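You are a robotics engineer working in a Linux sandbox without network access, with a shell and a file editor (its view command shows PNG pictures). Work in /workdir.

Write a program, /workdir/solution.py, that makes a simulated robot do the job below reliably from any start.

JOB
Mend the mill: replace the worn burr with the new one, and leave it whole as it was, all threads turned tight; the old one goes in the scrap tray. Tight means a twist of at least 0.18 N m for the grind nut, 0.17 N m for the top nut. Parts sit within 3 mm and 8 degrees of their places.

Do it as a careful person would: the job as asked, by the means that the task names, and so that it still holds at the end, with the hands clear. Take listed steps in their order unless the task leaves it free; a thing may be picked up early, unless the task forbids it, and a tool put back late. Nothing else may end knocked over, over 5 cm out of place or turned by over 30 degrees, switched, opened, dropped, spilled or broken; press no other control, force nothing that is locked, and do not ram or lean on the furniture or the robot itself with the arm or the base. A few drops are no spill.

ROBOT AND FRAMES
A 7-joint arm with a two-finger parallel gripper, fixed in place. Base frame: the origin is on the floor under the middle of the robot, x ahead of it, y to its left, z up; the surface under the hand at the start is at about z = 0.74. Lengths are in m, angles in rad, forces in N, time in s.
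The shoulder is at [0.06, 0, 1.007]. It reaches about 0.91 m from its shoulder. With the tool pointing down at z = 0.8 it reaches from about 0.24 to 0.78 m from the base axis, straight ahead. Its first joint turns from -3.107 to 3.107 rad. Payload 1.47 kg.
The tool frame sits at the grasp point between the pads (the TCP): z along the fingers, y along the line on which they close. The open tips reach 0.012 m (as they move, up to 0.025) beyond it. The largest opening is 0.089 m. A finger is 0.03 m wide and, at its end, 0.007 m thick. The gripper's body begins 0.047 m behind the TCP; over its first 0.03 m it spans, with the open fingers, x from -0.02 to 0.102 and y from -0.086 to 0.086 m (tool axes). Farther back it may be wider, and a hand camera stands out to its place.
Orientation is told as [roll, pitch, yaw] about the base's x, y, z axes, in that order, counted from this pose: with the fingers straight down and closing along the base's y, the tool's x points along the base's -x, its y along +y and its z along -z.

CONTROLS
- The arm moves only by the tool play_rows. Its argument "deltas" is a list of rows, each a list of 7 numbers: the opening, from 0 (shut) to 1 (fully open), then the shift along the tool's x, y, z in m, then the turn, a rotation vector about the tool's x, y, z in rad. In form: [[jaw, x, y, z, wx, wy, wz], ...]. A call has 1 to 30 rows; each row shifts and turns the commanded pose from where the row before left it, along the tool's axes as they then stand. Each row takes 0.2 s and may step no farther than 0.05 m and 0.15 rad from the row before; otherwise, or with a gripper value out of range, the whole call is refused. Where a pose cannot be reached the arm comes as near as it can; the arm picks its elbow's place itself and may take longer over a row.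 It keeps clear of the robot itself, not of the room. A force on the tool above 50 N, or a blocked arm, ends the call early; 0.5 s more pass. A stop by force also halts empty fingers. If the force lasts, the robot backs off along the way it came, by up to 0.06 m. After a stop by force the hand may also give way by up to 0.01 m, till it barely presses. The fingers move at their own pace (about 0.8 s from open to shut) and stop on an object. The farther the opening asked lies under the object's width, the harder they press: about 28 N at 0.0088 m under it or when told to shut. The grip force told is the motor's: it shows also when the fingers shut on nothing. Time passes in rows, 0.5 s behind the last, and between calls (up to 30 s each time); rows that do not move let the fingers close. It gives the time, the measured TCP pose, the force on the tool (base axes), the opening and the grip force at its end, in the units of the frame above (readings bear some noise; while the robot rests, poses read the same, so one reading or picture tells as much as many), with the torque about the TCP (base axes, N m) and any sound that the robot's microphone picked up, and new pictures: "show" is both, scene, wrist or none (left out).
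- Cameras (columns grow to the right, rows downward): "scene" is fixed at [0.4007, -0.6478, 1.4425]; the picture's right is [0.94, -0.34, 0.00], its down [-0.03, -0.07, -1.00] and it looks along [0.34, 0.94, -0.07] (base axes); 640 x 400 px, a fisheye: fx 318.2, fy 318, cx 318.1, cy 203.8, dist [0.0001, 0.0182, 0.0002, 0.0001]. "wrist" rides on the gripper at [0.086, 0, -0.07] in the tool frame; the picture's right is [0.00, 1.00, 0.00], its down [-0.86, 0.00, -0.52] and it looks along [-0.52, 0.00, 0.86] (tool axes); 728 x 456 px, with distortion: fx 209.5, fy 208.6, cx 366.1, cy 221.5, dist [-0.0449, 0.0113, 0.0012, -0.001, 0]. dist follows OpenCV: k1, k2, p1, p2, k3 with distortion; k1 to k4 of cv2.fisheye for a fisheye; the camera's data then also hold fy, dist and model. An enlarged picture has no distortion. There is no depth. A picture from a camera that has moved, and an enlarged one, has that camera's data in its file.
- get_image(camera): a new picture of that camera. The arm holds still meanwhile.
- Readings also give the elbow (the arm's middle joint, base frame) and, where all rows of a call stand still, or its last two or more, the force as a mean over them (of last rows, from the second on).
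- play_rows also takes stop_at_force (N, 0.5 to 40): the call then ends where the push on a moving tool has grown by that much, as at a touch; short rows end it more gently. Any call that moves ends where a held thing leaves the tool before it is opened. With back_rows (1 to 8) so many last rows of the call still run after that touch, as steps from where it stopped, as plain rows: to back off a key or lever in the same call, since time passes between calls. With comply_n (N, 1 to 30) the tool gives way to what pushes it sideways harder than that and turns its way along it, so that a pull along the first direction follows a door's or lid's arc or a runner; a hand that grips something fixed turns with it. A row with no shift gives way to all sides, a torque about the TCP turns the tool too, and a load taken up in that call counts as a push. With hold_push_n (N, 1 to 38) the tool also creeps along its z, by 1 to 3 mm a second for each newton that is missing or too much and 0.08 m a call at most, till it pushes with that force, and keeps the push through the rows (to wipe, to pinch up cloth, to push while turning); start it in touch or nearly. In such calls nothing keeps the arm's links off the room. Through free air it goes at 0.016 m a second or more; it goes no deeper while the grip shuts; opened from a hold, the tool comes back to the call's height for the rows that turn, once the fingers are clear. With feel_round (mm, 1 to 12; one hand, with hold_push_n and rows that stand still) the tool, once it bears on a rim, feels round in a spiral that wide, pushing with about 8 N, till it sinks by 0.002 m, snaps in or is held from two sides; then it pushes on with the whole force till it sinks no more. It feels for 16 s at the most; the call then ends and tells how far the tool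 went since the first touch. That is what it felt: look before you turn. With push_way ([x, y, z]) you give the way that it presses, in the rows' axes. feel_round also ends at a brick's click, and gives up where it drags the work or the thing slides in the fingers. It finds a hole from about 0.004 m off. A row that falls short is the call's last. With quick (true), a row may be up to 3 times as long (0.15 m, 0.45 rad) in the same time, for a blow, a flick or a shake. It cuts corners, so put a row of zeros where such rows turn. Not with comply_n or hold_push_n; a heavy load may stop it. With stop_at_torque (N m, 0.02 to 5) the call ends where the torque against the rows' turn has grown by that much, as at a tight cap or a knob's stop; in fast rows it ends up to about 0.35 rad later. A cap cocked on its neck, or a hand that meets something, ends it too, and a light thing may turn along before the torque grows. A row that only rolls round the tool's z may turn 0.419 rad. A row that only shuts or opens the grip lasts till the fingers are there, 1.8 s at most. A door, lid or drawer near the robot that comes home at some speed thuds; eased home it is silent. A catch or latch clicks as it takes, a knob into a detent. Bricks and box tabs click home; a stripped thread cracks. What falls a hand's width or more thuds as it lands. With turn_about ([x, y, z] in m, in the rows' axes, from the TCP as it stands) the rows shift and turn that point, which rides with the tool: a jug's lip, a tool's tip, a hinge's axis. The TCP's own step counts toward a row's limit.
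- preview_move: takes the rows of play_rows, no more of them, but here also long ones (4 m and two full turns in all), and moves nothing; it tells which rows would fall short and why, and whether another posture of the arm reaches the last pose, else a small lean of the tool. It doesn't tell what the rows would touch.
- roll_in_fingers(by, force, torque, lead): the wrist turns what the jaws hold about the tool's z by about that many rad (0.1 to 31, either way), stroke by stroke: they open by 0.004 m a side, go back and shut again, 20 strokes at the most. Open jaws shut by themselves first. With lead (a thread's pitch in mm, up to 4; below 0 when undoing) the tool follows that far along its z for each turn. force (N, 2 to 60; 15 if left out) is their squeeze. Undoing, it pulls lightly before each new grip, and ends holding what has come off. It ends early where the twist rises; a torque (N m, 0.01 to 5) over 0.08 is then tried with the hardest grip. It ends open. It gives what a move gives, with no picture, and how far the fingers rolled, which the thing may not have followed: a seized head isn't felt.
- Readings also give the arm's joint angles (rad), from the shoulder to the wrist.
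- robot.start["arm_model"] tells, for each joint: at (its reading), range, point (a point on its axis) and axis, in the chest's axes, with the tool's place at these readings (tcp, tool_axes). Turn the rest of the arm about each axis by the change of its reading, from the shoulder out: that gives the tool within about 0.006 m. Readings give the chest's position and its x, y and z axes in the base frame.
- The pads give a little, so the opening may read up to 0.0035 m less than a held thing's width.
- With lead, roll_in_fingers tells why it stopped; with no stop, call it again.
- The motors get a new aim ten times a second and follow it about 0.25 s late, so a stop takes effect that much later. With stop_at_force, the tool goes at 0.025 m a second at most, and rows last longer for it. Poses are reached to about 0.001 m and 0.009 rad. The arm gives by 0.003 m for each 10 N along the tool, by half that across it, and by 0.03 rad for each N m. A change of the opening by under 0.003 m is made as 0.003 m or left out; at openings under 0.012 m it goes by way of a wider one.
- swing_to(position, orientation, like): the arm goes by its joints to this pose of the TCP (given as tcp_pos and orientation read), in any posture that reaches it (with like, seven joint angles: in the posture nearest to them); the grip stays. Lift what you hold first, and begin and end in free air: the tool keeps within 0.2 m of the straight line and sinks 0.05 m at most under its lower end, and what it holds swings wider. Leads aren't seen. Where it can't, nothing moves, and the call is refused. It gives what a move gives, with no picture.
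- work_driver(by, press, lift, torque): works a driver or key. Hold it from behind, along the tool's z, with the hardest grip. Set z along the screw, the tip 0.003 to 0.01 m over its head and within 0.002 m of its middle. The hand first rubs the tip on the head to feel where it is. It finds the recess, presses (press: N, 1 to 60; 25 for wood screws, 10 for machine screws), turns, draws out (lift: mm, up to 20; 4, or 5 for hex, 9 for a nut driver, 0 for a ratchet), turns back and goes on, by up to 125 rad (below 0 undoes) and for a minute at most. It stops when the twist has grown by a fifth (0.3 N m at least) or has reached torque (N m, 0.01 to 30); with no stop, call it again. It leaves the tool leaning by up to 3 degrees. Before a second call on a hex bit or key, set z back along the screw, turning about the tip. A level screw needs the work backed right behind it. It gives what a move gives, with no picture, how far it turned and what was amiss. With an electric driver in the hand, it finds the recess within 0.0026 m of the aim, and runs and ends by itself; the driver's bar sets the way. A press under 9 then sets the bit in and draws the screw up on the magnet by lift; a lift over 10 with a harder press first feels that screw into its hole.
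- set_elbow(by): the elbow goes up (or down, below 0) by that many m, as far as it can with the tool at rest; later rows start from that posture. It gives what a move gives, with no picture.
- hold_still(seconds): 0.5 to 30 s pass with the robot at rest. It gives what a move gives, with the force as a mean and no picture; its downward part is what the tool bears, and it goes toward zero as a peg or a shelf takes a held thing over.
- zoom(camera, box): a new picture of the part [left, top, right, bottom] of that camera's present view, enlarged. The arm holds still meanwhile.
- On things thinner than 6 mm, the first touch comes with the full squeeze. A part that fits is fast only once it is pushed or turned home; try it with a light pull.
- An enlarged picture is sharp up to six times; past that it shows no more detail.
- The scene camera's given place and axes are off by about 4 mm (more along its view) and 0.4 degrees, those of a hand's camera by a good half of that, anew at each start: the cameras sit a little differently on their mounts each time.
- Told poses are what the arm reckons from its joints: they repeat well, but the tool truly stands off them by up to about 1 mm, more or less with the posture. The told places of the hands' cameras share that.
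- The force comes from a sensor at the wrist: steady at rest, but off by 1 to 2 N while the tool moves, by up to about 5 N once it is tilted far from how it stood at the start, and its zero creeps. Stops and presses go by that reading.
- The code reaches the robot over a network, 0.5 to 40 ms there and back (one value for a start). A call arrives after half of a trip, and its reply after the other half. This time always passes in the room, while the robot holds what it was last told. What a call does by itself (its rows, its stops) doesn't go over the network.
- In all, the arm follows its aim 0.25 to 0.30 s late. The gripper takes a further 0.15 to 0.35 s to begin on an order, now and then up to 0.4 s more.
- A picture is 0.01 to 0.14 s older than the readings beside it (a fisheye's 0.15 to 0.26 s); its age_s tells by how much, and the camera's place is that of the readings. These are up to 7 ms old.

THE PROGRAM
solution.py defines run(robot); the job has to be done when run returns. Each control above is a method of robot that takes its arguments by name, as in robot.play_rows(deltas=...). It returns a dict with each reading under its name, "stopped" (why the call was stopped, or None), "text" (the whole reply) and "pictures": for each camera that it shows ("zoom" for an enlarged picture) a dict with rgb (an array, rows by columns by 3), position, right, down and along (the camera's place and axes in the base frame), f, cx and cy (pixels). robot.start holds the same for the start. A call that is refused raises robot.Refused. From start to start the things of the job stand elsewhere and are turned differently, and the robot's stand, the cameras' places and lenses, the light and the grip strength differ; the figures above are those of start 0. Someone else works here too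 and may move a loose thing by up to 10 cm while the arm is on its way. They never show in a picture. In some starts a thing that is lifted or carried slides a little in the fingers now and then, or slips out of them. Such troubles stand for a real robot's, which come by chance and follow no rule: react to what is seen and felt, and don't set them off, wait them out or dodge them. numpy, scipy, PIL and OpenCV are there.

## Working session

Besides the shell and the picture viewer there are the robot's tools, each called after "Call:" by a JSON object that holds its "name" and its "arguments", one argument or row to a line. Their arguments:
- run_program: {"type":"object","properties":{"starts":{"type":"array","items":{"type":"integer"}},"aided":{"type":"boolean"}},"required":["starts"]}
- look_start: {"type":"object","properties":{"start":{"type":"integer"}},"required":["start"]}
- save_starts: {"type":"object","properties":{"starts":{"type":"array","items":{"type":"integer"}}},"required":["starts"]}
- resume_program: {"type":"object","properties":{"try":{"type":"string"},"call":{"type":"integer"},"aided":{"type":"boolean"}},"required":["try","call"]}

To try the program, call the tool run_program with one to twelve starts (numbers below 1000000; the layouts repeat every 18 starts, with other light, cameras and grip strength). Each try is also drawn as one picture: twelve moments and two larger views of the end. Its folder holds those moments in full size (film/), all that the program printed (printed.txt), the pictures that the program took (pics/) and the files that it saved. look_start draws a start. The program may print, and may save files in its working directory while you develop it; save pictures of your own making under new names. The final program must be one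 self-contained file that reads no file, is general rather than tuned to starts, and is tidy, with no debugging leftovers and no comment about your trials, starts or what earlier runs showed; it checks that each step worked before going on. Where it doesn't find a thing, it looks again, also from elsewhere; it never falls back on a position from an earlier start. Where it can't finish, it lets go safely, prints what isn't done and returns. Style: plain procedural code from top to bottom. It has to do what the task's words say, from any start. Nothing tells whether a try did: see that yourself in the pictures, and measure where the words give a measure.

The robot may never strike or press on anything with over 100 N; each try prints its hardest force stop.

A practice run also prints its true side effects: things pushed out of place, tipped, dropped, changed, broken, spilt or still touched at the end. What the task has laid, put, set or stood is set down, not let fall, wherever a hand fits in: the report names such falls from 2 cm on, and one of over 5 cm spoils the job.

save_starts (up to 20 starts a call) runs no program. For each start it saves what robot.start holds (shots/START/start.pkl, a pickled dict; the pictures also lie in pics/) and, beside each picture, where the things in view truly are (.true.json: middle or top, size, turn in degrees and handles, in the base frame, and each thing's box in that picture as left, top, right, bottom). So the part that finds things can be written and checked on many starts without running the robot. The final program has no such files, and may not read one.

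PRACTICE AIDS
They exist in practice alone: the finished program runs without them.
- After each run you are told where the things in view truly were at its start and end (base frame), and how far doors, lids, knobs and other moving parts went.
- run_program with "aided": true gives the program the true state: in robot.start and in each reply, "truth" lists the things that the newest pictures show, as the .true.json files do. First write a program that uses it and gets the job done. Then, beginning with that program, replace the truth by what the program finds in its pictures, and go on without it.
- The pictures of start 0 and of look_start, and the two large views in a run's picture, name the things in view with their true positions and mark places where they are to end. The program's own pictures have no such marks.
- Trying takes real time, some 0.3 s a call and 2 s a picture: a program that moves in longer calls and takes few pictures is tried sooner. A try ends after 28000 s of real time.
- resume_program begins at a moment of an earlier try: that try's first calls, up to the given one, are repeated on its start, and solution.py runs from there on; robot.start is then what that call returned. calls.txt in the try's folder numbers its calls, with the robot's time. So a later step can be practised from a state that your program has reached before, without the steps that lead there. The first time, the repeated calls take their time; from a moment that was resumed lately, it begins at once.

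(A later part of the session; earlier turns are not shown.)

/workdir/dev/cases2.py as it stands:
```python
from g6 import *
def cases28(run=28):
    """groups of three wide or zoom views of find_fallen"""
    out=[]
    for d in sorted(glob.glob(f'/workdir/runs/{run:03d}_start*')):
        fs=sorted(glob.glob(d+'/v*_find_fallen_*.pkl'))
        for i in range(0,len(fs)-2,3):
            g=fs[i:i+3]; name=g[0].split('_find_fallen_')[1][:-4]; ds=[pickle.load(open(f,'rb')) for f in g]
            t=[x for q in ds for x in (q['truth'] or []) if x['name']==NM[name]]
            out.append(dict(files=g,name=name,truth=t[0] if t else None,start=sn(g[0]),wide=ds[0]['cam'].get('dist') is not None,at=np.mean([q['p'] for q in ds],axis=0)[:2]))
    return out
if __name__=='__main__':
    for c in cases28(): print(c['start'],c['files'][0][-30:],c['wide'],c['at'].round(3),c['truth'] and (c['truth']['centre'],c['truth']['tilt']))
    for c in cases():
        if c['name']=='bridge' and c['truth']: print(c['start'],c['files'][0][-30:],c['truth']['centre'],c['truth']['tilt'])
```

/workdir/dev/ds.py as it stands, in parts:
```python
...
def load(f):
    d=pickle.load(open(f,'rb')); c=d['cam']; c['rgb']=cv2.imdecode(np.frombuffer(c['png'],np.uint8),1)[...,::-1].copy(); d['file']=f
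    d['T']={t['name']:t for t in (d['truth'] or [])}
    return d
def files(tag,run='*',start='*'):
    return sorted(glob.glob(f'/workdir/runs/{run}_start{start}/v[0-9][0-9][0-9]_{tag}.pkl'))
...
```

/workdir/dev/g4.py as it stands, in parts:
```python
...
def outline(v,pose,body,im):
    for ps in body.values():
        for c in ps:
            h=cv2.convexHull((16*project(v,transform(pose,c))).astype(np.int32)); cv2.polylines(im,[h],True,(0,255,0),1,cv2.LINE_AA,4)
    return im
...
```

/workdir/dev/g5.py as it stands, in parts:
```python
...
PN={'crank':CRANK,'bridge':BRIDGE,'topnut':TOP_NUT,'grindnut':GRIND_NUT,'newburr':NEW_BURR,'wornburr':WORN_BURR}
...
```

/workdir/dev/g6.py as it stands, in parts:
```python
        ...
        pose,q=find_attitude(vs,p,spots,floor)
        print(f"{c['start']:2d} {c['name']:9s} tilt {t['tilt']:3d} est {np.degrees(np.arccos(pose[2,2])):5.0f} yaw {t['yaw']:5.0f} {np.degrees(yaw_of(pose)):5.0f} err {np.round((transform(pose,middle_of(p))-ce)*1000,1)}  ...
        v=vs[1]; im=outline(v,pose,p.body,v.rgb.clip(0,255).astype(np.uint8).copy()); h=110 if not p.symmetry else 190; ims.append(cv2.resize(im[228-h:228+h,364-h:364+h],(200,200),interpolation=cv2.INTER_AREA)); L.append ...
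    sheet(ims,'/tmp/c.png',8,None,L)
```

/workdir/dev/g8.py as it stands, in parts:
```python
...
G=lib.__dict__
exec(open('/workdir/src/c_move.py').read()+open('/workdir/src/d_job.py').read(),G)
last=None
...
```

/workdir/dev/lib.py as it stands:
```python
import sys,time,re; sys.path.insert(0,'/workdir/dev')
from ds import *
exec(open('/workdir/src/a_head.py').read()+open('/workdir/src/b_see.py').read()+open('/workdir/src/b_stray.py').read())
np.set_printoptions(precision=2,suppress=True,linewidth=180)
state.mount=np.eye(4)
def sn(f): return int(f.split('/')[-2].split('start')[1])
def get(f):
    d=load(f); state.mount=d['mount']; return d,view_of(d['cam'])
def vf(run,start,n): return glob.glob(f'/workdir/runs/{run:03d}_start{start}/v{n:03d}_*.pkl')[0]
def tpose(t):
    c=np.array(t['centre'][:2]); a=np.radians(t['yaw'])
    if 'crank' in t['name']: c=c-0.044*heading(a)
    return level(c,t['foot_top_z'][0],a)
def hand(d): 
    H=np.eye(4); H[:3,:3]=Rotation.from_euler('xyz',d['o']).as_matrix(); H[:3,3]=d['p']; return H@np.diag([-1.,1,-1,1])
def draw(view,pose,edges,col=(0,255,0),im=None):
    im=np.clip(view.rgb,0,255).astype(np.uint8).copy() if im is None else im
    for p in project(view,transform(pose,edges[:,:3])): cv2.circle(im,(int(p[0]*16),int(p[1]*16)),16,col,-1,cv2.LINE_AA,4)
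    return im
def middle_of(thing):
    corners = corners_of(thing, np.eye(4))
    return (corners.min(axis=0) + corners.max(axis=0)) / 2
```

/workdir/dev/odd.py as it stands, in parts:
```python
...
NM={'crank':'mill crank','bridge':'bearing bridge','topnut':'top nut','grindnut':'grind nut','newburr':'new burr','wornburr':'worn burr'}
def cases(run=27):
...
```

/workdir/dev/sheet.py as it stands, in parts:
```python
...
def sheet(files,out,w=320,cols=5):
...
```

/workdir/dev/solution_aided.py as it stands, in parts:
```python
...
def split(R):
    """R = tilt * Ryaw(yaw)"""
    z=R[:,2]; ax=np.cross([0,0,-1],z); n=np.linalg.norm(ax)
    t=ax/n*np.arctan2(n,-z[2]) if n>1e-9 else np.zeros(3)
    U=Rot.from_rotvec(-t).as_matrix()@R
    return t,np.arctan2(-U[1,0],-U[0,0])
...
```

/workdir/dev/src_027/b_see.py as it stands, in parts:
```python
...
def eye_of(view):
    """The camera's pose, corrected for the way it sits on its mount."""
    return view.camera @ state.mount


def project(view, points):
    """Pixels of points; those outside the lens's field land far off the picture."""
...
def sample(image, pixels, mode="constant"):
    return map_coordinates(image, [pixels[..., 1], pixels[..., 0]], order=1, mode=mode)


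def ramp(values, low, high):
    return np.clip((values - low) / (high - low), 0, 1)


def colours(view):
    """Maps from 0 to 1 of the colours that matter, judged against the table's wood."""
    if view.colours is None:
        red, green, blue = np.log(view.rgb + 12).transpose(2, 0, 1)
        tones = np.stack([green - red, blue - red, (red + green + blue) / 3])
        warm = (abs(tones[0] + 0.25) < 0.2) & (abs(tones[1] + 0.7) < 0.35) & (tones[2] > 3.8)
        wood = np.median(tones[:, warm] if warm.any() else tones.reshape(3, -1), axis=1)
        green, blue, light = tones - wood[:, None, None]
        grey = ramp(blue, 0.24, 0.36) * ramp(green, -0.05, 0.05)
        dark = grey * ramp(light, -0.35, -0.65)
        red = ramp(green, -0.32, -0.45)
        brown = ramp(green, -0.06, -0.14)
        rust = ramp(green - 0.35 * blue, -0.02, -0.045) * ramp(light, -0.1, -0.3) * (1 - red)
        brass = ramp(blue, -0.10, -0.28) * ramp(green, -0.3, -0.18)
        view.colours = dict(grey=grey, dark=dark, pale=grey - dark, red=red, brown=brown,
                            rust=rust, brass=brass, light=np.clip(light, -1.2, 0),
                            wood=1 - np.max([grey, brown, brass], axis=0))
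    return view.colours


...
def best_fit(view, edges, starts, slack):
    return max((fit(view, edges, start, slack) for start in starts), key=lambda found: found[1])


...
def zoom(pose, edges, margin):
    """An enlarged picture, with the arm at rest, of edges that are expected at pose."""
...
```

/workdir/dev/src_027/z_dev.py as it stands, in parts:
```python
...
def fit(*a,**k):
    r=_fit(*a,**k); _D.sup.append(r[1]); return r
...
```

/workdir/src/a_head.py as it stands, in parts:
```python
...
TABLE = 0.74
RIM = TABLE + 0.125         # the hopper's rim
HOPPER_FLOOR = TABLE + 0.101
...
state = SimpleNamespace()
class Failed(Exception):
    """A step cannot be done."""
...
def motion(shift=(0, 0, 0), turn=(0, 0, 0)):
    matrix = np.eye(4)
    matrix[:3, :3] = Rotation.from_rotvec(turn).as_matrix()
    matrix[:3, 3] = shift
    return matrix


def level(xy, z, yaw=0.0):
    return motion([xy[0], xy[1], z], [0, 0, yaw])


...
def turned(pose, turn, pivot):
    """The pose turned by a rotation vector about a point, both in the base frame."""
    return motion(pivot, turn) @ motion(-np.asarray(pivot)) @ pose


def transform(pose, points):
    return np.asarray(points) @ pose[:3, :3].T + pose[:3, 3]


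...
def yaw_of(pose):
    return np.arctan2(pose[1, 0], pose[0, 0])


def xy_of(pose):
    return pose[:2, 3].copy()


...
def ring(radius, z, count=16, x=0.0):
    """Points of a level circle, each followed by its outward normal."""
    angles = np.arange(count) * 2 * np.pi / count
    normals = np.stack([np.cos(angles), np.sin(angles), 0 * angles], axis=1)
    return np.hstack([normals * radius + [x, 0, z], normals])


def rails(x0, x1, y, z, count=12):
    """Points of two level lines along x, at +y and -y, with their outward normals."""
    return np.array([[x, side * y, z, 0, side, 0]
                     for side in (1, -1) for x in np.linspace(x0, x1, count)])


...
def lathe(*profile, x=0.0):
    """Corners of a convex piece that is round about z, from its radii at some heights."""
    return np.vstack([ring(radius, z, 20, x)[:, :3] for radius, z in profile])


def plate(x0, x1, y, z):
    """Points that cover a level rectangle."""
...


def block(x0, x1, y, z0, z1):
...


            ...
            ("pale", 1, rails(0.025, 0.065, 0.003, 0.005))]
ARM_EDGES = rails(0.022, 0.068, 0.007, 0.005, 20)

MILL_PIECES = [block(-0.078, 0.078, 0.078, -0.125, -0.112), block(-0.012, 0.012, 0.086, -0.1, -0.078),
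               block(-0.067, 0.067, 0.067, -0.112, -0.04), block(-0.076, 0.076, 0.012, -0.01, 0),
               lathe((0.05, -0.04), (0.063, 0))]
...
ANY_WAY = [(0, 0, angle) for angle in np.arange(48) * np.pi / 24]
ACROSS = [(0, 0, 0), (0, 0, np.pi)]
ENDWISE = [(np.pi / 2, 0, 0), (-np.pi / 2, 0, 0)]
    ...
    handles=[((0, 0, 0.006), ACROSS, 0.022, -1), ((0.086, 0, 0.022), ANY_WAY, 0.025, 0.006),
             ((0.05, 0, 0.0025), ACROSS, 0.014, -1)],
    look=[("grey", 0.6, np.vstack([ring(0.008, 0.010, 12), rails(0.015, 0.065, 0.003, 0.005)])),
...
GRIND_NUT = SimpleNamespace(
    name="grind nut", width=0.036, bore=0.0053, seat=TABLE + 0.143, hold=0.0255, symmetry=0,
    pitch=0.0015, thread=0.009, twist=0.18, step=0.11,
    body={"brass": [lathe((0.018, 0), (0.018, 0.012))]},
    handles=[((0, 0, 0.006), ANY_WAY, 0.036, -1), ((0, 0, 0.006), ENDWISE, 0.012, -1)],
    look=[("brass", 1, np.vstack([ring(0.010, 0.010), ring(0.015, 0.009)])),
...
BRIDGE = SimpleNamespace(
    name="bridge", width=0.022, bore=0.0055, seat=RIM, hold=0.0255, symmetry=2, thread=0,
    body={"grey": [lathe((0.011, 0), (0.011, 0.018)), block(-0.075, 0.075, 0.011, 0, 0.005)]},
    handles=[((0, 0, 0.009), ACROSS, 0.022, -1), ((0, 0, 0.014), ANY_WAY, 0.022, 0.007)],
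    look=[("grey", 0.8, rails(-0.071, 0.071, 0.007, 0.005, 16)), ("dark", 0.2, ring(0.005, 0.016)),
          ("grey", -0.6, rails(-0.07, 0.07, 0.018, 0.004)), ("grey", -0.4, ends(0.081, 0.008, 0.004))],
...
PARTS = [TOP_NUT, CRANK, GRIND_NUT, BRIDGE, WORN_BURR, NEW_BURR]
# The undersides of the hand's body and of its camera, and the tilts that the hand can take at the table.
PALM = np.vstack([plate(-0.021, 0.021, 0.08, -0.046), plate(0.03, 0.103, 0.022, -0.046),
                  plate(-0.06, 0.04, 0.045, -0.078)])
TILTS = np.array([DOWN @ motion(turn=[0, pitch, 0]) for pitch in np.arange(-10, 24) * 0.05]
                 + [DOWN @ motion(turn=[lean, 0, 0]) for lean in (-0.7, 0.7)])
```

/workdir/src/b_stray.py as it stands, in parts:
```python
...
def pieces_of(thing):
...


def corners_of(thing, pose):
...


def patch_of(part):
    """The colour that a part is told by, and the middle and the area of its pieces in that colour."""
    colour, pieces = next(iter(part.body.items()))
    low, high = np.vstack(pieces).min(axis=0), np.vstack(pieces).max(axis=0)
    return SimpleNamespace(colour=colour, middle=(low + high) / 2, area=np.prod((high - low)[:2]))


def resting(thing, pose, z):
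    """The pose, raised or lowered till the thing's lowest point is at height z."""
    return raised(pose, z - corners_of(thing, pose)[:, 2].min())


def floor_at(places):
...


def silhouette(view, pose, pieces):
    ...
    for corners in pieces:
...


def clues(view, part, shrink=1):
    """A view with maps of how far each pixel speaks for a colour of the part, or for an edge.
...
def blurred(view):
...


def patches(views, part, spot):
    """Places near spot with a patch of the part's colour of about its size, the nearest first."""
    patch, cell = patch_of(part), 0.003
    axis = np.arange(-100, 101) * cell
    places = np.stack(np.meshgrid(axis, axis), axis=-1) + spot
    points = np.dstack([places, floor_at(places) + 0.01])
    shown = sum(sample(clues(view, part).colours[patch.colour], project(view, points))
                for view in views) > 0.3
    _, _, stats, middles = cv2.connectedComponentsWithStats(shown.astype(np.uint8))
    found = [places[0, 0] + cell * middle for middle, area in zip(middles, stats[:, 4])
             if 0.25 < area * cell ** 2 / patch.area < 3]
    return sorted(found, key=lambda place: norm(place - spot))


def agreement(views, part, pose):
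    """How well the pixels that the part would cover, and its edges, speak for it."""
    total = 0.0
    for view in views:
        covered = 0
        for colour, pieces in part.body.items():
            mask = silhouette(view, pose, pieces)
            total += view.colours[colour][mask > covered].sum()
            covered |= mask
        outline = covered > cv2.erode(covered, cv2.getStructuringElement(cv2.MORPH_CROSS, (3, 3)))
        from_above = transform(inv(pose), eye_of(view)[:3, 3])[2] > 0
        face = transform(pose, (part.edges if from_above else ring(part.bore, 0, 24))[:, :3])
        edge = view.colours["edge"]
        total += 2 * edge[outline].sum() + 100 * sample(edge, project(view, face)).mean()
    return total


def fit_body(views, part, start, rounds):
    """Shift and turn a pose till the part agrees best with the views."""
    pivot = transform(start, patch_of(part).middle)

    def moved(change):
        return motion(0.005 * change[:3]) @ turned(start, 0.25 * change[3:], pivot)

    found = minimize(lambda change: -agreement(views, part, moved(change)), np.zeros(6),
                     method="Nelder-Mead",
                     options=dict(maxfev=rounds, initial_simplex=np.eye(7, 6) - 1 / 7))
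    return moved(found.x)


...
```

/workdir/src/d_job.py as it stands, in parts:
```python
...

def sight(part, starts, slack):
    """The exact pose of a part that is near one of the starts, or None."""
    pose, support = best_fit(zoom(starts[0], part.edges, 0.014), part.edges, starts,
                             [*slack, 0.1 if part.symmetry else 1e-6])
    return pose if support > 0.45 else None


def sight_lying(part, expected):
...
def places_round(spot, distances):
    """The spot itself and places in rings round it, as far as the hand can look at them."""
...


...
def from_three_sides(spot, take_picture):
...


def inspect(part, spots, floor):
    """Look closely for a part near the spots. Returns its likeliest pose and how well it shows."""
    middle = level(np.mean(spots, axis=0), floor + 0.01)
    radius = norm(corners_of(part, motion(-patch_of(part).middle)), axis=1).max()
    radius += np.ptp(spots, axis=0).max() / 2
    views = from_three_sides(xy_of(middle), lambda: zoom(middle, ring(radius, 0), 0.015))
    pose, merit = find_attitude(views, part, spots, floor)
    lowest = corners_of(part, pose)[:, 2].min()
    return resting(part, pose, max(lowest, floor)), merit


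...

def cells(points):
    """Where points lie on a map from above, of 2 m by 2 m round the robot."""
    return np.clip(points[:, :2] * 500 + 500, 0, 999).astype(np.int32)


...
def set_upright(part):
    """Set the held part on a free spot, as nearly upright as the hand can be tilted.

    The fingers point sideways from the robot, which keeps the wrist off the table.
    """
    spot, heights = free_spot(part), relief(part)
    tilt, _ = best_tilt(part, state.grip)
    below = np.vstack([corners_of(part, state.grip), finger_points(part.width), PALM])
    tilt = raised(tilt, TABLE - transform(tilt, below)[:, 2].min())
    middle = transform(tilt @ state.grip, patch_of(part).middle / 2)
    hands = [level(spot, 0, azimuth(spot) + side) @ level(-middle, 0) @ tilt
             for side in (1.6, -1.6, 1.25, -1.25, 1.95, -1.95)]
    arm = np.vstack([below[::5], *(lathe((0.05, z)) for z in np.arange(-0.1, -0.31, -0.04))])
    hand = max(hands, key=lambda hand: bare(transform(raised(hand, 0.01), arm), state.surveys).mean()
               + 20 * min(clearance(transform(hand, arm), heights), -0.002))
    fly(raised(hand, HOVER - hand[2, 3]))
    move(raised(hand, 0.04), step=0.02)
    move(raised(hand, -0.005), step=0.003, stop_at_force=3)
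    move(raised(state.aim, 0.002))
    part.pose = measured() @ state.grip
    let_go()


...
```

View /tmp/c.png

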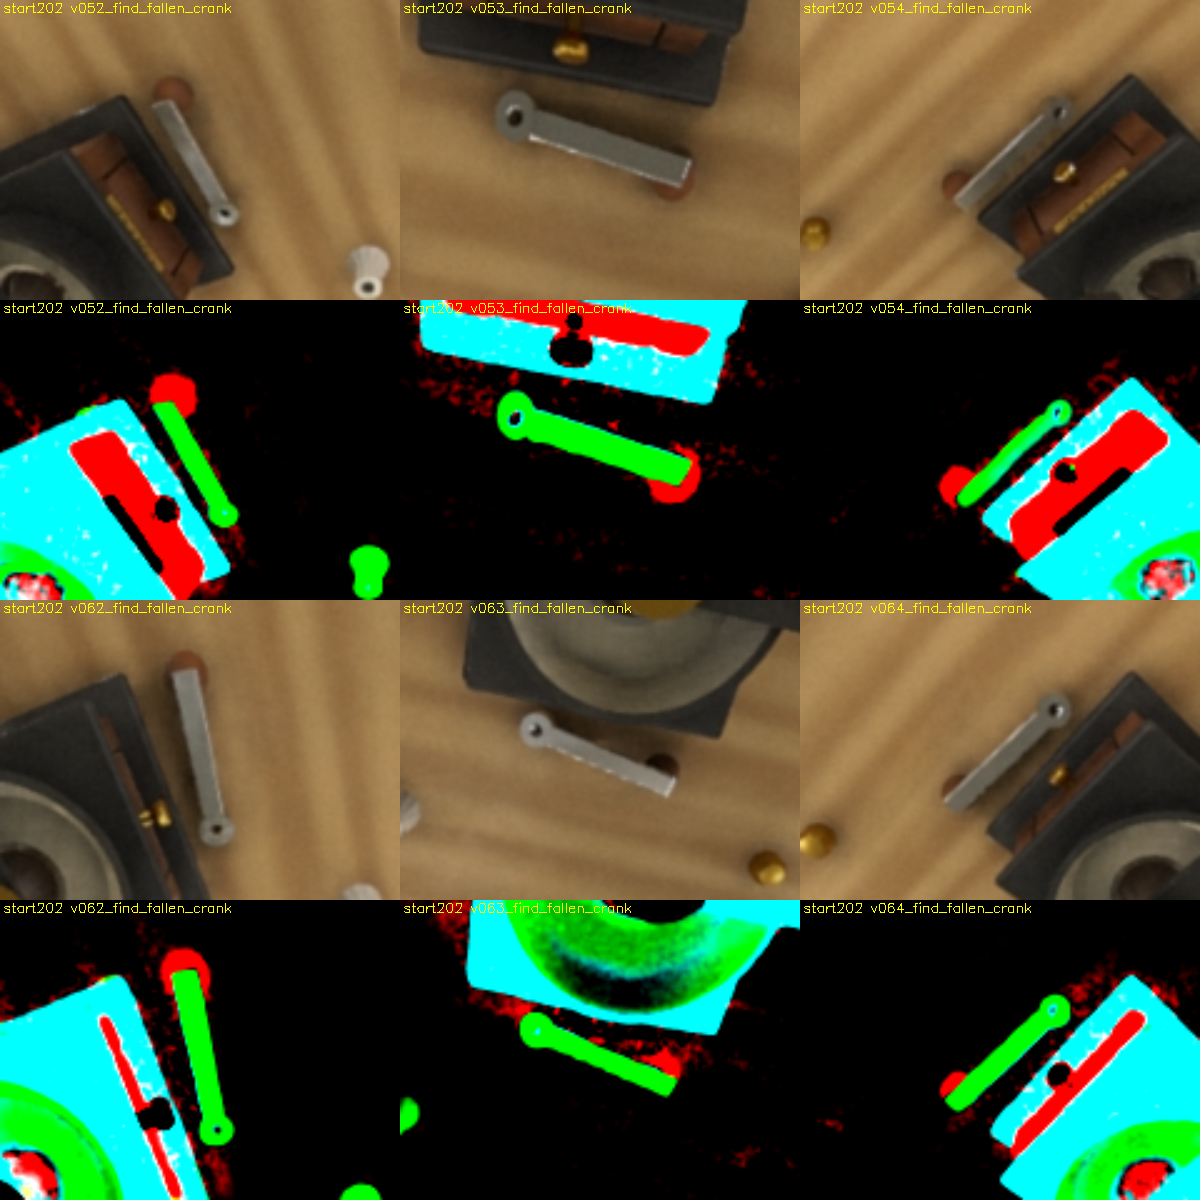

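```bash
cd /workdir; cp -r src dev/src_028; cd src; python - <<'E'
import re
def sub(f,a,b,n=1):
    s=open(f).read(); assert s.count(a)>=1,(f,a); 
    if n: assert s.count(a)==n,(f,a,s.count(a))
    open(f,'w').write(s.replace(a,b))
sub('b_see.py','''        dark = grey * ramp(light, -0.35, -0.65)
''','''        dark = grey * ramp(light, -0.35, -0.65)
        iron = grey * ramp(light, -0.3, -0.5)
''')
sub('b_see.py','''        view.colours = dict(grey=grey, dark=dark, pale=grey - dark, red=red, brown=brown,
''','''        view.colours = dict(grey=grey, dark=dark, pale=grey - dark, iron=iron, red=red, brown=brown,
''')
sub('a_head.py','''    body={"grey": [lathe((0.011, 0), (0.011, 0.018)), block(-0.075, 0.075, 0.011, 0, 0.005)]},
    handles=[((0, 0, 0.009), ACROSS, 0.022, -1), ((0, 0, 0.014), ANY_WAY, 0.022, 0.007)],''',
'''    body={"iron": [lathe((0.011, 0), (0.011, 0.018)), block(-0.075, 0.075, 0.011, 0, 0.005)]},
    handles=[((0, 0, 0.009), ACROSS, 0.022, -1), ((0, 0, 0.009), ENDWISE, 0.018, -1)],''')
sub('a_head.py','''             ((0.05, 0, 0.0025), ACROSS, 0.014, -1)],''','''             ((0.05, 0, 0.0025), ACROSS, 0.014, -1), ((0, 0, 0.006), ENDWISE, 0.012, -1)],''')
sub('a_head.py','for lean in (-0.7, 0.7)','for lean in (-0.8, 0.8)')
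sub('a_head.py','plate(-0.021, 0.021, 0.08, -0.046)','plate(-0.021, 0.021, 0.086, -0.046)')
sub('a_head.py','''ARM_EDGES = rails(0.022, 0.068, 0.007, 0.005, 20)
''','''ARM_EDGES = rails(0.022, 0.068, 0.007, 0.005, 20)
# Only the underside of the grind nut is countersunk; these are its edges when it lies upside down.
COUNTERSUNK_EDGES = np.vstack([ring(0.018, 0.012, 60), ring(0.0061, 0.012, 36)])
''')
s=open('b_stray.py').read()
a=s.index('def patch_of'); b=s.index('def resting')
s=s[:a]+'''def middle_of(pieces):
    return (np.vstack(pieces).min(axis=0) + np.vstack(pieces).max(axis=0)) / 2


'''+s[b:]
a=s.index('def patches'); b=s.index('def agreement')
s=s[:a]+'''def patches(views, part, spot):
    """Patches near spot with a colour of the part and of about its size, the nearest first.

    Each is given as its place and the point of the part that would be there.
    """
    cell, found = 0.003, []
    axis = np.arange(-100, 101) * cell
    places = np.stack(np.meshgrid(axis, axis), axis=-1) + spot
    points = np.dstack([places, floor_at(places) + 0.01])
    views = [clues(view, part) for view in views]
    for colour, pieces in part.body.items():
        shown = sum(sample(view.colours[colour], project(view, points)) for view in views) > 0.3
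        _, _, stats, middles = cv2.connectedComponentsWithStats(shown.astype(np.uint8))
        sizes = stats[:, 4] * cell ** 2 / np.ptp(np.vstack(pieces), axis=0)[:2].prod()
        found += [(places[0, 0] + cell * middle, middle_of(pieces))
                  for middle, size in zip(middles, sizes) if 0.2 < size < 3]
    return sorted(found, key=lambda patch: norm(patch[0] - spot))


'''+s[b:]
a=s.index('def fit_body')
s=s[:a]+'''def prominence(views, part, pose):
    """The agreement for each pixel that the part covers, less if its colours go on round it."""
    masks = [silhouette(view, pose, pieces_of(part)) for view in views]
    margins = [cv2.dilate(mask, np.ones((13, 13))) > cv2.dilate(mask, np.ones((5, 5)))
               for mask in masks]
    spill = sum(view.colours[colour][margin].clip(0).sum()
                for view, margin in zip(views, margins) for colour in part.body)
    return agreement(views, part, pose) / (np.sum(masks) + 100) - 2 * spill / (np.sum(margins) + 1)


def fit_body(views, part, start, anchor, rounds):
    """Shift a pose, and turn it about a point of the part, till it agrees best with the views."""
    def moved(change):
        return motion(0.005 * change[:3]) @ turned(start, 0.25 * change[3:], transform(start, anchor))

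    found = minimize(lambda change: -agreement(views, part, moved(change)), np.zeros(6),
                     method="Nelder-Mead",
                     options=dict(maxfev=rounds, initial_simplex=np.eye(7, 6) - 1 / 7))
    return moved(found.x)


def find_attitude(views, part, spots, anchor):
    """The pose of a part that lies anyhow, its anchor near one of the spots, and its prominence."""
    views = [clues(view, part, 3) for view in views]
    soft = [blurred(view) for view in views]
    rolls = np.arange(6) * np.pi / 3 if part.symmetry else np.arange(5) * np.pi / 4
    attitudes = [level((0, 0), 0, yaw) @ motion(turn=[roll, 0, 0]) @ motion(-anchor)
                 for roll in rolls
                 for yaw in np.arange(24 if part.symmetry or 0 < roll < np.pi else 1) * np.pi / 12]
    poses = [level(spot, 0) @ resting(part, attitude, z) for spot in spots for attitude in attitudes
             for z in ((TABLE,) if floor_at(spot) == TABLE else (HOPPER_FLOOR, RIM))]
    for stage, keep, rounds in ((soft, 24, 80), (views, 8, 200), (views, 4, 300)):
        poses.sort(key=lambda pose: -agreement(stage, part, pose))
        poses = [fit_body(stage, part, pose, anchor, rounds) for pose in poses[:keep]]
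    pose = max(poses, key=lambda pose: agreement(views, part, pose))
    return pose, prominence(views, part, pose)
'''
open('b_stray.py','w').write(s)
E
cd ../dev; sed -i '/^def middle_of/,$d' lib.py; cat >> lib.py <<'E'
def mid(thing): return middle_of(pieces_of(thing))
E
sed -i 's/middle_of(p)/mid(p)/g' g5.py g6.py
cat > g11.py <<'E'
from cases2 import *
from multiprocessing import Pool
def setup2(files):
    T={}; n0=int(files[0].split('/')[-1][1:4])
    for f in sorted(glob.glob(os.path.dirname(files[0])+'/v*.pkl')):
        if f>files[-1]: break
        if int(f.split('/')[-1][1:4])>=n0-8: T.update({t['name']:t for t in pickle.load(open(f,'rb'))['truth'] or []})
    state.mill=get(files[0])[0]['mill']
    for n,p in PN.items():
        t=T.get(NM[n]); p.pose=motion([5,5,0])
        if t: p.pose=level(t['centre'],t['centre'][2],np.radians(t['yaw']))@motion(-mid(p))
def aim_of(v,z):
    e=eye_of(v); d=e[:3,:3]@[*((np.array(v.rgb.shape[1::-1])/2-v.centre)/v.focal),1]; return (e[:3,3]+d*(z-e[2,3])/d[2])[:2]
def allcases():
    out=[dict(c,wide=c['files'][0::2],zoom=c['files'][1::2],run=27) for c in cases() if c['truth']]
    for run in RUNS:
      last=None
      for c in cases28(run):
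        if c['wide']: last=c['files']
        else: out.append(dict(c,wide=last,zoom=c['files'],run=run))
    return out
RUNS=[28]
def one(c):
    setup2(c['zoom']); p=PN[c['name']]; t=c['truth']; ce=np.array(t['centre']); t0=time.time()
    wide=[get(f)[1] for f in c['wide']]; vs=[get(f)[1] for f in c['zoom']]
    am=np.mean([aim_of(v,0.86) for v in vs],axis=0); at=np.mean([aim_of(v,0.75) for v in vs],axis=0)
    aim=am if norm(am-xy_of(state.mill))<0.06 else at
    ps=patches(wide,p,np.mean([get(f)[0]['p'][:2] for f in c['wide']],axis=0)); txt=[np.round((q[0]-ce[:2])*1000).astype(int).tolist() for q in ps]
    true=norm(aim-ce[:2])<0.07
    near=[q for q in ps if norm(q[0]-ce[:2])<0.06] if true else [(aim,middle_of(list(p.body.values())[0]))]
    if true and not near and ce[2]>0.8: near=[(None,mid(p))]
    res=[]
    for spot,anchor in near[:2]:
        spots=[spot] if spot is not None else xy_of(state.mill)+ring(0.028,0,24)[:,:2]
        pose,q=find_attitude(vs,p,spots,anchor)
        cl=[clues(v,p,3) for v in vs]; raw=agreement(cl,p,pose)/(100+sum(silhouette(v,pose,pieces_of(p)).sum() for v in cl))
        s=f"{c['run']} {c['start']:3d} {c['name']:9s} {'T' if true else 'F'}{'e' if spot is None else ' '} tilt {t['tilt']:3d} est {np.degrees(np.arccos(pose[2,2])):4.0f} yaw {t['yaw']:4.0f} {np.degrees(yaw_of(pose)):4.0f} err {np.round((transform(pose,mid(p))-ce)*1000).astype(int).tolist()} low {1000*(corners_of(p,pose)[:,2].min()-TABLE):.0f} raw {raw:.2f} q {q:.2f} {time.time()-t0:.0f}s {txt[:4]}"
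        v=vs[1]; im=outline(v,pose,p.body,v.rgb.clip(0,255).astype(np.uint8).copy()); res.append((s,cv2.resize(im[:,364-228:364+228],(200,200),interpolation=cv2.INTER_AREA),f"{c['start']} {c['name']}",pose))
    return res or [(f"{c['run']} {c['start']} {c['name']} NO PATCH {txt}",np.zeros((200,200,3),np.uint8),'',None)]
if __name__=='__main__':
    cv2.setNumThreads(1)
    cs=[c for c in allcases() if len(sys.argv)<2 or c['name'] in sys.argv[1:]]
    with Pool(4) as P: R=P.map(one,cs,1)
    pickle.dump((cs,R),open('/tmp/g11.pkl','wb')); R=[x for r in R for x in r]
    for r in R: print(r[0])
    sheet([r[1] for r in R],'/tmp/c.png',9,None,[r[2] for r in R])
E
nproc; time OMP_NUM_THREADS=1 python g11.py
```

```text
2
27   0 topnut    T  tilt   0 est    2 yaw  -39   12 err [0, 0, 1] low 101 raw 0.53 q 0.52 5s [[-1, 0], [-39, 8]]
27   0 topnut    T  tilt   0 est  116 yaw  -39   32 err [-35, 5, -114] low -16 raw 0.29 q 0.20 9s [[-1, 0], [-39, 8]]
27   1 crank     T  tilt  74 est   91 yaw  -61  -63 err [1, 1, -3] low -2 raw 0.50 q 0.50 7s [[18, -38], [193, -194], [-269, -283]]
27   1 topnut    T  tilt   0 est    1 yaw   -2   -0 err [0, 2, 1] low 102 raw 0.57 q 0.57 5s [[-1, 2], [22, -29]]
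27   1 topnut    T  tilt   0 est   96 yaw   -2   37 err [23, -31, -141] low -44 raw 0.29 q 0.09 9s [[-1, 2], [22, -29]]
27  10 topnut    T  tilt 180 est  171 yaw   41    1 err [0, -2, 2] low 1 raw 0.69 q 0.69 5s [[1, -1]]
27  10 crank     T  tilt  74 est   98 yaw -153 -156 err [0, -2, -4] low -2 raw 0.54 q 0.54 7s [[11, -13], [-39, -17], [89, -238]]
27  10 crank     T  tilt  74 est   97 yaw -153 -156 err [0, -2, -5] low -3 raw 0.54 q 0.53 13s [[11, -13], [-39, -17], [89, -238]]
27  10 newburr   T  tilt 102 est  102 yaw   -9  168 err [0, 0, 0] low 0 raw 0.57 q 0.57 5s [[-1, -1], [281, 282], [286, -284]]
27  11 crank     T  tilt  74 est   82 yaw  -61  -61 err [0, -2, -3] low -3 raw 0.50 q 0.50 7s [[-20, 1], [23, -37], [209, -140]]
27  11 crank     T  tilt  74 est   81 yaw  -61  -61 err [0, -1, -3] low -3 raw 0.50 q 0.50 13s [[-20, 1], [23, -37], [209, -140]]
27  11 grindnut  T  tilt 180 est  178 yaw   61    7 err [0, -1, 0] low -1 raw 0.66 q 0.66 5s [[0, -1]]
27  11 topnut    T  tilt 180 est  173 yaw -109  148 err [0, -1, 1] low 1 raw 0.67 q 0.67 4s [[0, -1]]
27  11 newburr   T  tilt 102 est  101 yaw  -47  -36 err [-1, -1, 0] low -0 raw 0.57 q 0.57 5s [[0, 1]]
27   2 crank     T  tilt 165 est  170 yaw  130  130 err [3, 0, -3] low -6 raw 0.57 q 0.57 7s [[-169, -2], [-28, 32], [12, -7]]
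27   2 crank     T  tilt 165 est  169 yaw  130  130 err [2, 0, -3] low -5 raw 0.58 q 0.58 13s [[-169, -2], [-28, 32], [12, -7]]
27   2 topnut    T  tilt 180 est  173 yaw   27  139 err [1, 0, -1] low -2 raw 0.65 q 0.65 4s [[2, 3]]
27   3 grindnut  T  tilt 131 est  131 yaw  -84  -56 err [-1, 0, 0] low 102 raw 0.48 q 0.48 5s [[3, 1], [21, 39]]
27   3 grindnut  T  tilt 131 est  143 yaw  -84 -151 err [21, 42, -130] low -27 raw 0.23 q 0.01 9s [[3, 1], [21, 39]]
27   3 crank     T  tilt 165 est  166 yaw -121 -120 err [-1, 0, 0] low -1 raw 0.53 q 0.53 7s [[-24, -37], [10, 6], [-167, -235]]
27   3 crank     T  tilt 165 est  168 yaw -121 -120 err [0, 0, -1] low -3 raw 0.53 q 0.53 13s [[-24, -37], [10, 6], [-167, -235]]
27   3 topnut    T  tilt 126 est   20 yaw   71  160 err [-1, 1, 3] low 103 raw 0.45 q 0.43 5s [[-2, 3], [16, 43]]
27   3 topnut    T  tilt 126 est   95 yaw   71  144 err [20, 40, -107] low -6 raw 0.27 q 0.08 9s [[-2, 3], [16, 43]]
27   4 bridge    Te tilt   0 est    1 yaw  -89   92 err [0, 0, 1] low 125 raw 0.54 q 0.40 12s [[46, -68], [23, 82], [193, 215], [291, 268]]
27   4 grindnut  T  tilt 180 est    1 yaw  154   57 err [0, 0, 1] low 1 raw 0.66 q 0.66 5s [[0, 0]]
27   5 crank     T  tilt  74 est   81 yaw  -12  -13 err [-1, -1, -2] low -2 raw 0.52 q 0.51 7s [[39, -12], [131, -113], [104, -165], [105, -202]]
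27   5 topnut    T  tilt  90 est   90 yaw  -79   99 err [-1, 0, 0] low 0 raw 0.72 q 0.72 5s [[-2, 0]]
27   5 newburr   T  tilt 102 est  103 yaw   63   69 err [0, -1, -1] low -1 raw 0.67 q 0.67 5s [[-3, -1]]
27   6 bridge    T  tilt  60 est   64 yaw  -96   84 err [1, 0, 0] low -0 raw 0.75 q 0.57 6s [[7, -3], [37, 10], [31, -64], [17, -121]]
27   6 bridge    T  tilt  60 est   64 yaw  -96   84 err [1, 0, -1] low -1 raw 0.75 q 0.56 11s [[7, -3], [37, 10], [31, -64], [17, -121]]
27   6 wornburr  T  tilt 102 est  102 yaw   78   63 err [0, 0, 0] low 0 raw 0.56 q 0.54 5s [[-1, 0], [136, 77]]
27   6 topnut    T  tilt 180 est  176 yaw -169  -73 err [0, 1, 1] low 1 raw 0.68 q 0.68 5s [[0, 0]]
27   6 crank     T  tilt  74 est   80 yaw  -30  -30 err [1, 0, 1] low 2 raw 0.56 q 0.55 7s [[37, -24], [0, 17], [356, 196], [331, -265]]
27   6 crank     T  tilt  74 est   80 yaw  -30  -30 err [0, 0, -2] low -2 raw 0.58 q 0.58 13s [[37, -24], [0, 17], [356, 196], [331, -265]]
27   6 grindnut  T  tilt 180 est  179 yaw   46  -51 err [1, 0, 1] low 0 raw 0.66 q 0.66 5s [[0, 0]]
27   6 newburr   Te tilt 106 est  107 yaw  155   60 err [1, 1, 1] low 100 raw 0.11 q 0.11 9s []
27   7 crank     T  tilt  74 est   85 yaw -112 -111 err [-1, -2, -7] low -7 raw 0.60 q 0.59 7s [[-10, 18], [-14, -42], [262, -84]]
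27   7 crank     T  tilt  74 est   85 yaw -112 -111 err [-1, -2, -7] low -6 raw 0.59 q 0.58 14s [[-10, 18], [-14, -42], [262, -84]]
27   7 topnut    T  tilt 180 est  175 yaw -125   -1 err [-2, -1, 1] low 0 raw 0.68 q 0.68 5s [[-1, -1]]
27   7 newburr   T  tilt 102 est  102 yaw -152   40 err [-1, -1, -2] low -2 raw 0.69 q 0.68 6s [[-4, 0], [-195, -92]]
27   7 bridge    T  tilt  90 est   92 yaw -107 -106 err [0, -1, -2] low -3 raw 0.57 q 0.57 5s [[-4, 0], [154, 16], [146, 125], [225, 36]]
27   8 crank     T  tilt  90 est   99 yaw  -50  -49 err [-1, -1, 0] low -1 raw 0.52 q 0.52 7s [[30, -30], [128, -152], [179, -89], [238, -162]]
27   8 topnut    T  tilt 180 est  174 yaw  108   -2 err [0, -1, 2] low 2 raw 0.61 q 0.61 5s [[1, 0], [151, -148]]
27   8 newburr   T  tilt 102 est  102 yaw   23 -104 err [0, -1, 1] low 1 raw 0.61 q 0.61 6s [[0, -1], [296, 83]]
27   8 grindnut  T  tilt 180 est  179 yaw -130 -119 err [0, -1, 1] low 1 raw 0.67 q 0.67 5s [[1, 0]]
27   9 crank     T  tilt  74 est   72 yaw  -49  -50 err [-1, 1, -4] low -5 raw 0.53 q 0.50 7s [[0, 23], [24, -32], [339, -250]]
27   9 crank     T  tilt  74 est   73 yaw  -49  -52 err [0, 1, -2] low -6 raw 0.50 q 0.47 13s [[0, 23], [24, -32], [339, -250]]
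27   9 wornburr  T  tilt 102 est  102 yaw   41  121 err [2, 1, -2] low -2 raw 0.53 q 0.53 6s [[0, -1], [195, -130]]
27   9 newburr   Te tilt   0 est  160 yaw  114  -43 err [18, 11, -31] low 68 raw 0.05 q 0.05 9s []
28 200 topnut    T  tilt  90 est   86 yaw   84   85 err [1, 1, 0] low 100 raw 0.30 q 0.30 5s [[-5, 4]]
28 200 topnut    T  tilt  90 est   87 yaw   84  -79 err [0, 1, 0] low 100 raw 0.30 q 0.29 5s [[-3, -3]]
28 200 crank     T  tilt  74 est   95 yaw  -97 -100 err [2, 1, -3] low -2 raw 0.64 q 0.63 7s [[-9, -41], [139, -97], [279, 312]]
28 200 grindnut  T  tilt   6 est  173 yaw  -66  -59 err [-1, 0, 1] low 102 raw 0.49 q 0.49 4s [[1, 0], [36, -38]]
28 200 grindnut  T  tilt   6 est  125 yaw  -66 -101 err [16, -24, -67] low 24 raw 0.14 q 0.01 8s [[1, 0], [36, -38]]
28 200 bridge    F  tilt 171 est   75 yaw  -64 -104 err [119, 168, -95] low -44 raw 0.35 q 0.14 5s [[-3, 6], [-500, 61]]
28 200 bridge    T  tilt 171 est  164 yaw  -64  116 err [2, 1, 0] low 113 raw 0.47 q 0.46 6s [[-5, 15], [-3, 87], [-88, 77], [-151, 92]]
28 200 bridge    F  tilt 171 est   95 yaw  -64  127 err [-488, 371, -84] low -34 raw -0.04 q -0.15 6s [[109, 169], [-4, 7], [108, 52]]
28 200 bridge    F  tilt 171 est   99 yaw  -64  -66 err [121, 150, -101] low -37 raw 0.45 q 0.28 6s [[-493, 122]]
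28 200 bridge    T  tilt 171 est    9 yaw  -64  116 err [2, 0, 11] low 119 raw 0.48 q 0.46 5s [[-11, 20], [97, 77], [-6, 71], [-85, 61]]
28 200 bridge    T  tilt 171 est  174 yaw  -64  116 err [1, 0, -1] low 114 raw 0.49 q 0.48 6s [[-82, -20], [2, 11]]
28 200 bridge    T  tilt 171 est  172 yaw  -64  116 err [0, 0, -2] low 113 raw 0.49 q 0.48 6s [[-84, -19], [1, 11]]
28 200 bridge    T  tilt 171 est  168 yaw  -64  116 err [2, 1, -1] low 113 raw 0.47 q 0.46 6s [[-84, -19], [2, 8]]
28 201 crank     T  tilt  74 est   82 yaw  -32  -32 err [1, 1, -2] low -3 raw 0.55 q 0.55 7s [[-17, -7], [38, -19], [159, -104], [120, -194]]
28 201 crank     T  tilt  74 est   81 yaw  -32  -32 err [1, 0, -2] low -3 raw 0.55 q 0.55 13s [[-17, -7], [38, -19], [159, -104], [120, -194]]
28 201 newburr   T  tilt 180 est  178 yaw -171  -86 err [1, -1, 1] low 0 raw 0.65 q 0.65 5s [[-7, 9], [399, 12]]
28 201 newburr   T  tilt 102 est  102 yaw  122  -63 err [1, -1, 1] low 0 raw 0.55 q 0.55 6s [[0, -1]]
28 201 grindnut  T  tilt  90 est   90 yaw  -81   99 err [1, 1, 1] low 1 raw 0.72 q 0.72 5s [[2, 3]]
28 202 topnut    T  tilt   0 est    1 yaw -132    6 err [0, 0, 0] low -1 raw 0.61 q 0.61 4s [[-1, 1]]
28 202 crank     T  tilt 165 est  168 yaw  -98  -99 err [1, 0, -3] low -5 raw 0.65 q 0.64 7s [[-7, -43], [6, 6], [119, -198]]
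28 202 crank     T  tilt 165 est  168 yaw  -98  -99 err [1, 0, -2] low -4 raw 0.65 q 0.64 14s [[-7, -43], [6, 6], [119, -198]]
28 202 crank     F  tilt 165 est   85 yaw  -98   80 err [130, -218, -17] low -34 raw 0.06 q -0.02 7s [[2, 6], [2, -47], [134, -190], [299, 333]]
28 202 crank     F  tilt 165 est  158 yaw  -98  106 err [287, 281, 51] low 27 raw 0.51 q -0.67 7s [[2, 6], [2, -47], [134, -190], [299, 333]]
28 203 topnut    T  tilt 164 est  107 yaw   79  162 err [-50, -46, -99] low 0 raw 0.09 q 0.09 4s [[-28, -23], [-3, -3], [39, -45]]
28 203 topnut    T  tilt 164 est  158 yaw   79  -13 err [-2, 1, 1] low 101 raw 0.41 q 0.40 8s [[-28, -23], [-3, -3], [39, -45]]
28 203 topnut    T  tilt 164 est  108 yaw   79   91 err [-52, -1, -109] low -10 raw 0.22 q 0.16 4s [[-28, -23], [-3, -3], [39, -45]]
28 203 topnut    T  tilt 164 est  166 yaw   79   -4 err [-2, 0, 0] low 101 raw 0.42 q 0.41 8s [[-28, -23], [-3, -3], [39, -45]]
28 203 topnut    T  tilt 164 est  167 yaw   79   -7 err [-1, 0, 0] low 101 raw 0.55 q 0.54 5s [[-2, -2], [16, -46], [-47, -7]]
28 203 topnut    T  tilt 164 est   70 yaw   79   67 err [32, -36, -150] low -54 raw 0.32 q 0.08 9s [[-2, -2], [16, -46], [-47, -7]]
28 203 topnut    T  tilt  90 est   90 yaw -147   32 err [-2, -1, 0] low -1 raw 0.72 q 0.72 4s [[-2, 0]]
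28 203 newburr   T  tilt 102 est  101 yaw  -11  172 err [-2, 0, -1] low -1 raw 0.64 q 0.64 5s [[-3, -1]]
28 203 bridge    T  tilt  90 est   95 yaw -129   51 err [-3, 1, 0] low -0 raw 0.56 q 0.56 5s [[-9, 2], [337, 119], [326, 235], [370, 246]]
28 203 bridge    T  tilt  90 est   92 yaw -125   55 err [-2, 0, -2] low -3 raw 0.55 q 0.55 5s [[-6, 1]]
28 203 bridge    T  tilt  90 est   92 yaw -120   60 err [-2, -1, -3] low -3 raw 0.55 q 0.55 4s [[-6, -1]]
real	1m59.660s
user	3m53.157s
sys	0m1.752s
```

```bash
cd /workdir/src; python - <<'E'
def sub(f,a,b,n=1):
    s=open(f).read(); assert s.count(a)==n,(f,a,s.count(a))
    open(f,'w').write(s.replace(a,b))
open('b_stray.py','a').write('''

def countersunk(view, pose):
    """How much better the face that the grind nut shows fits its underside than its top."""
    slack = [0.002, 0.002, 0.002, 0.05, 0.05, 1e-6]
    return fit(view, COUNTERSUNK_EDGES, pose, slack)[1] - fit(view, GRIND_NUT.edges, pose, slack)[1]


def right_way_round(views, pose):
    """The grind nut's pose or the flipped one: by the face that shows, else by how it lay before."""
    twins = sorted([pose, pose @ motion([0, 0, 0.012], [np.pi, 0, 0])], key=lambda twin: -twin[2, 2])
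    evidence = np.mean([countersunk(view, twins[0]) for view in views])
    if abs(evidence) > 0.08:
        return twins[int(evidence > 0)]
    return max(twins, key=lambda twin: twin[:3, 2] @ GRIND_NUT.pose[:3, 2])
''')
s=open('d_job.py').read()
a=s.index('def inspect'); b=s.index('def cells')
s=s[:a]+'''def inspect(part, spots, anchor):
    """Look closely for a part near the spots. Returns its likeliest pose and how well it shows."""
    floor = floor_at(spots[0])
    middle = level(np.mean(spots, axis=0), floor + 0.01)
    radius = norm(corners_of(part, motion(-anchor)), axis=1).max() + np.ptp(spots, axis=0).max() / 2
    views = from_three_sides(xy_of(middle), lambda: zoom(middle, ring(radius, 0), 0.015))
    pose, merit = find_attitude(views, part, spots, anchor)
    if part is GRIND_NUT:
        pose = right_way_round(views, pose)
    lowest = corners_of(part, pose)[:, 2].min()
    return resting(part, pose, max(lowest, floor)), merit if lowest > floor - 0.012 else 0


def find_fallen(part):
    """The pose of a part that lies anyhow: by its colours, or else by its edges on the mill."""
    for place in places_round(xy_of(part.pose), (0.35,)):
        for spot, anchor in patches(from_three_sides(place, look), part, place)[:3]:
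            pose, merit = inspect(part, [spot], anchor)
            if merit > 0.25:
                return pose
    pose, merit = inspect(part, xy_of(state.mill) + ring(0.028, 0, 24)[:, :2],
                          middle_of(pieces_of(part)))
    if merit < 0.08:
        raise Failed(f"the {part.name} was not found")
    return pose


'''+s[b:]
open('d_job.py','w').write(s)
sub('d_job.py','patch_of(part).middle / 2','middle_of(pieces_of(part))')
sub('x_slip.py','patch_of(part).middle','middle_of(pieces_of(part))')
sub('d_job.py','''def sight(part, starts, slack):
    """The exact pose of a part that is near one of the starts, or None."""
    pose, support = best_fit(zoom(starts[0], part.edges, 0.014), part.edges, starts,
                             [*slack, 0.1 if part.symmetry else 1e-6])
    return pose if support > 0.45 else None
''','''def sight(part, starts, slack):
    """The exact pose of a part that is right side up near one of the starts, or None."""
    view = zoom(starts[0], part.edges, 0.014)
    pose, support = best_fit(view, part.edges, starts, [*slack, 0.1 if part.symmetry else 1e-6])
    upside_down = part is GRIND_NUT and countersunk(view, pose) > 0.15
    return pose if support > 0.45 and not upside_down else None
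''')
E
cd ../dev; cat > g12.py <<'E'
from g11 import *
cs,R=pickle.load(open('/tmp/g11.pkl','rb'))
for c,r in zip(cs,R):
    if c['name']!='grindnut': continue
    vs=[get(f)[1] for f in c['zoom']]; pose=r[0][3]
    tw=sorted([pose,pose@motion([0,0,0.012],[np.pi,0,0])],key=lambda t:-t[2,2])
    print(r[0][0][:50],np.round([countersunk(v,tw[0]) for v in vs],2))
# all sightings of the grind nut
p=GRIND_NUT; out={}
for f in [f for r in (20,25,28) for f in files('*grindnut',f'{r:03d}')][::2]:
    d=pickle.load(open(f,'rb'))
    if d['cam'].get('dist') is not None or 'fallen' in f: continue
    d,v=get(f); t=d['T'].get('grind nut')
    if not t or 5<t['tilt']<175: continue
    st=[level(np.array(t['centre'][:2])+[x,y],t['centre'][2]-0.006) for x,y in ((0,0),(0.0015,0),(0,0.0015))]
    pose,s=best_fit(v,p.edges,st,[0.004,0.004,0.002,0.02,0.02,1e-6])
    if s>0.45: out.setdefault((t['tilt']>90,d['tag']),[]).append(countersunk(v,pose))
for k,v in sorted(out.items()): print(k,len(v),np.round([min(v),np.median(v),max(v)],2))
c=[c for c in cs if c['name']=='bridge' and c['start']==4][0]; setup2(c['zoom']); wide=[get(f)[1] for f in c['wide']]
print(state.mill[:3,3],[(q.name,q.pose[:3,3].round(3)) for q in PARTS])
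axis=np.arange(-100,101)*0.001; places=np.stack(np.meshgrid(axis,axis),axis=-1)+xy_of(state.mill); points=np.dstack([places,floor_at(places)+0.01])
ms=[sample(clues(v,BRIDGE).colours['iron'],project(v,points)) for v in wide]; ms.append(sum(ms)/3); ms.append((sum(ms[:3])>0.3)-0.4)
sheet([((m+0.4)*250).astype(np.uint8) for m in ms],'/tmp/c.png',5)
E
python g12.py
```

```text
27  11 grindnut  T  tilt 180 est  178 yaw   61     [ 0.14  0.36 -0.05]
27   3 grindnut  T  tilt 131 est  131 yaw  -84  -5 [0.19 0.25 0.28]
27   4 grindnut  T  tilt 180 est    1 yaw  154   5 [ 0.02  0.17 -0.06]
27   6 grindnut  T  tilt 180 est  179 yaw   46  -5 [-0.03  0.25  0.06]
27   8 grindnut  T  tilt 180 est  179 yaw -130 -11 [-0.01  0.22  0.06]
28 200 grindnut  T  tilt   6 est  173 yaw  -66  -5 [-0.34 -0.34 -0.33]
28 201 grindnut  T  tilt  90 est   90 yaw  -81   9 [ 0.05 -0.01  0.03]
(False, 'grip_on_shaft_grindnut') 27 [-0.27 -0.18 -0.07]
(False, 'park_grindnut') 7 [-0.4  -0.39 -0.36]
(False, 'pick_up_grindnut') 26 [-0.44 -0.38 -0.34]
(False, 'put_on_grindnut') 13 [-0.38 -0.3  -0.23]
(False, 'run_down_grindnut') 61 [-0.44 -0.23 -0.12]
(False, 'search_shaft_grindnut') 40 [-0.17 -0.08  0.  ]
(False, 'search_table_grindnut') 9 [-0.38 -0.38 -0.33]
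(False, 'start_thread_grindnut') 4 [-0.31 -0.29 -0.21]
(False, 'unscrew_grindnut') 69 [-0.4  -0.25 -0.16]
(True, 'grip_on_shaft_grindnut') 7 [-0.07  0.04  0.08]
(True, 'pick_up_grindnut') 1 [0.36 0.36 0.36]
(True, 'put_on_grindnut') 2 [0.26 0.29 0.31]
(True, 'run_down_grindnut') 70 [-0.03  0.08  0.29]
(True, 'search_from_grindnut') 1 [0.35 0.35 0.35]
(True, 'search_shaft_grindnut') 7 [-0.07 -0.04  0.12]
(True, 'start_thread_grindnut') 4 [0.02 0.08 0.14]
(True, 'unscrew_grindnut') 16 [0.06 0.15 0.21]
[0.68 0.08 0.86] [('top nut', array([ 0.52, -0.09,  0.74])), ('crank', array([0.45, 0.06, 0.74])), ('grind nut', array([0.56, 0.33, 0.74])), ('bridge', array([0.66, 0.07, 0.86])), ('worn burr', array([0.48, 0.07, 0.74])), ('new burr', array([0.51, 0.2 , 0.74]))]
```

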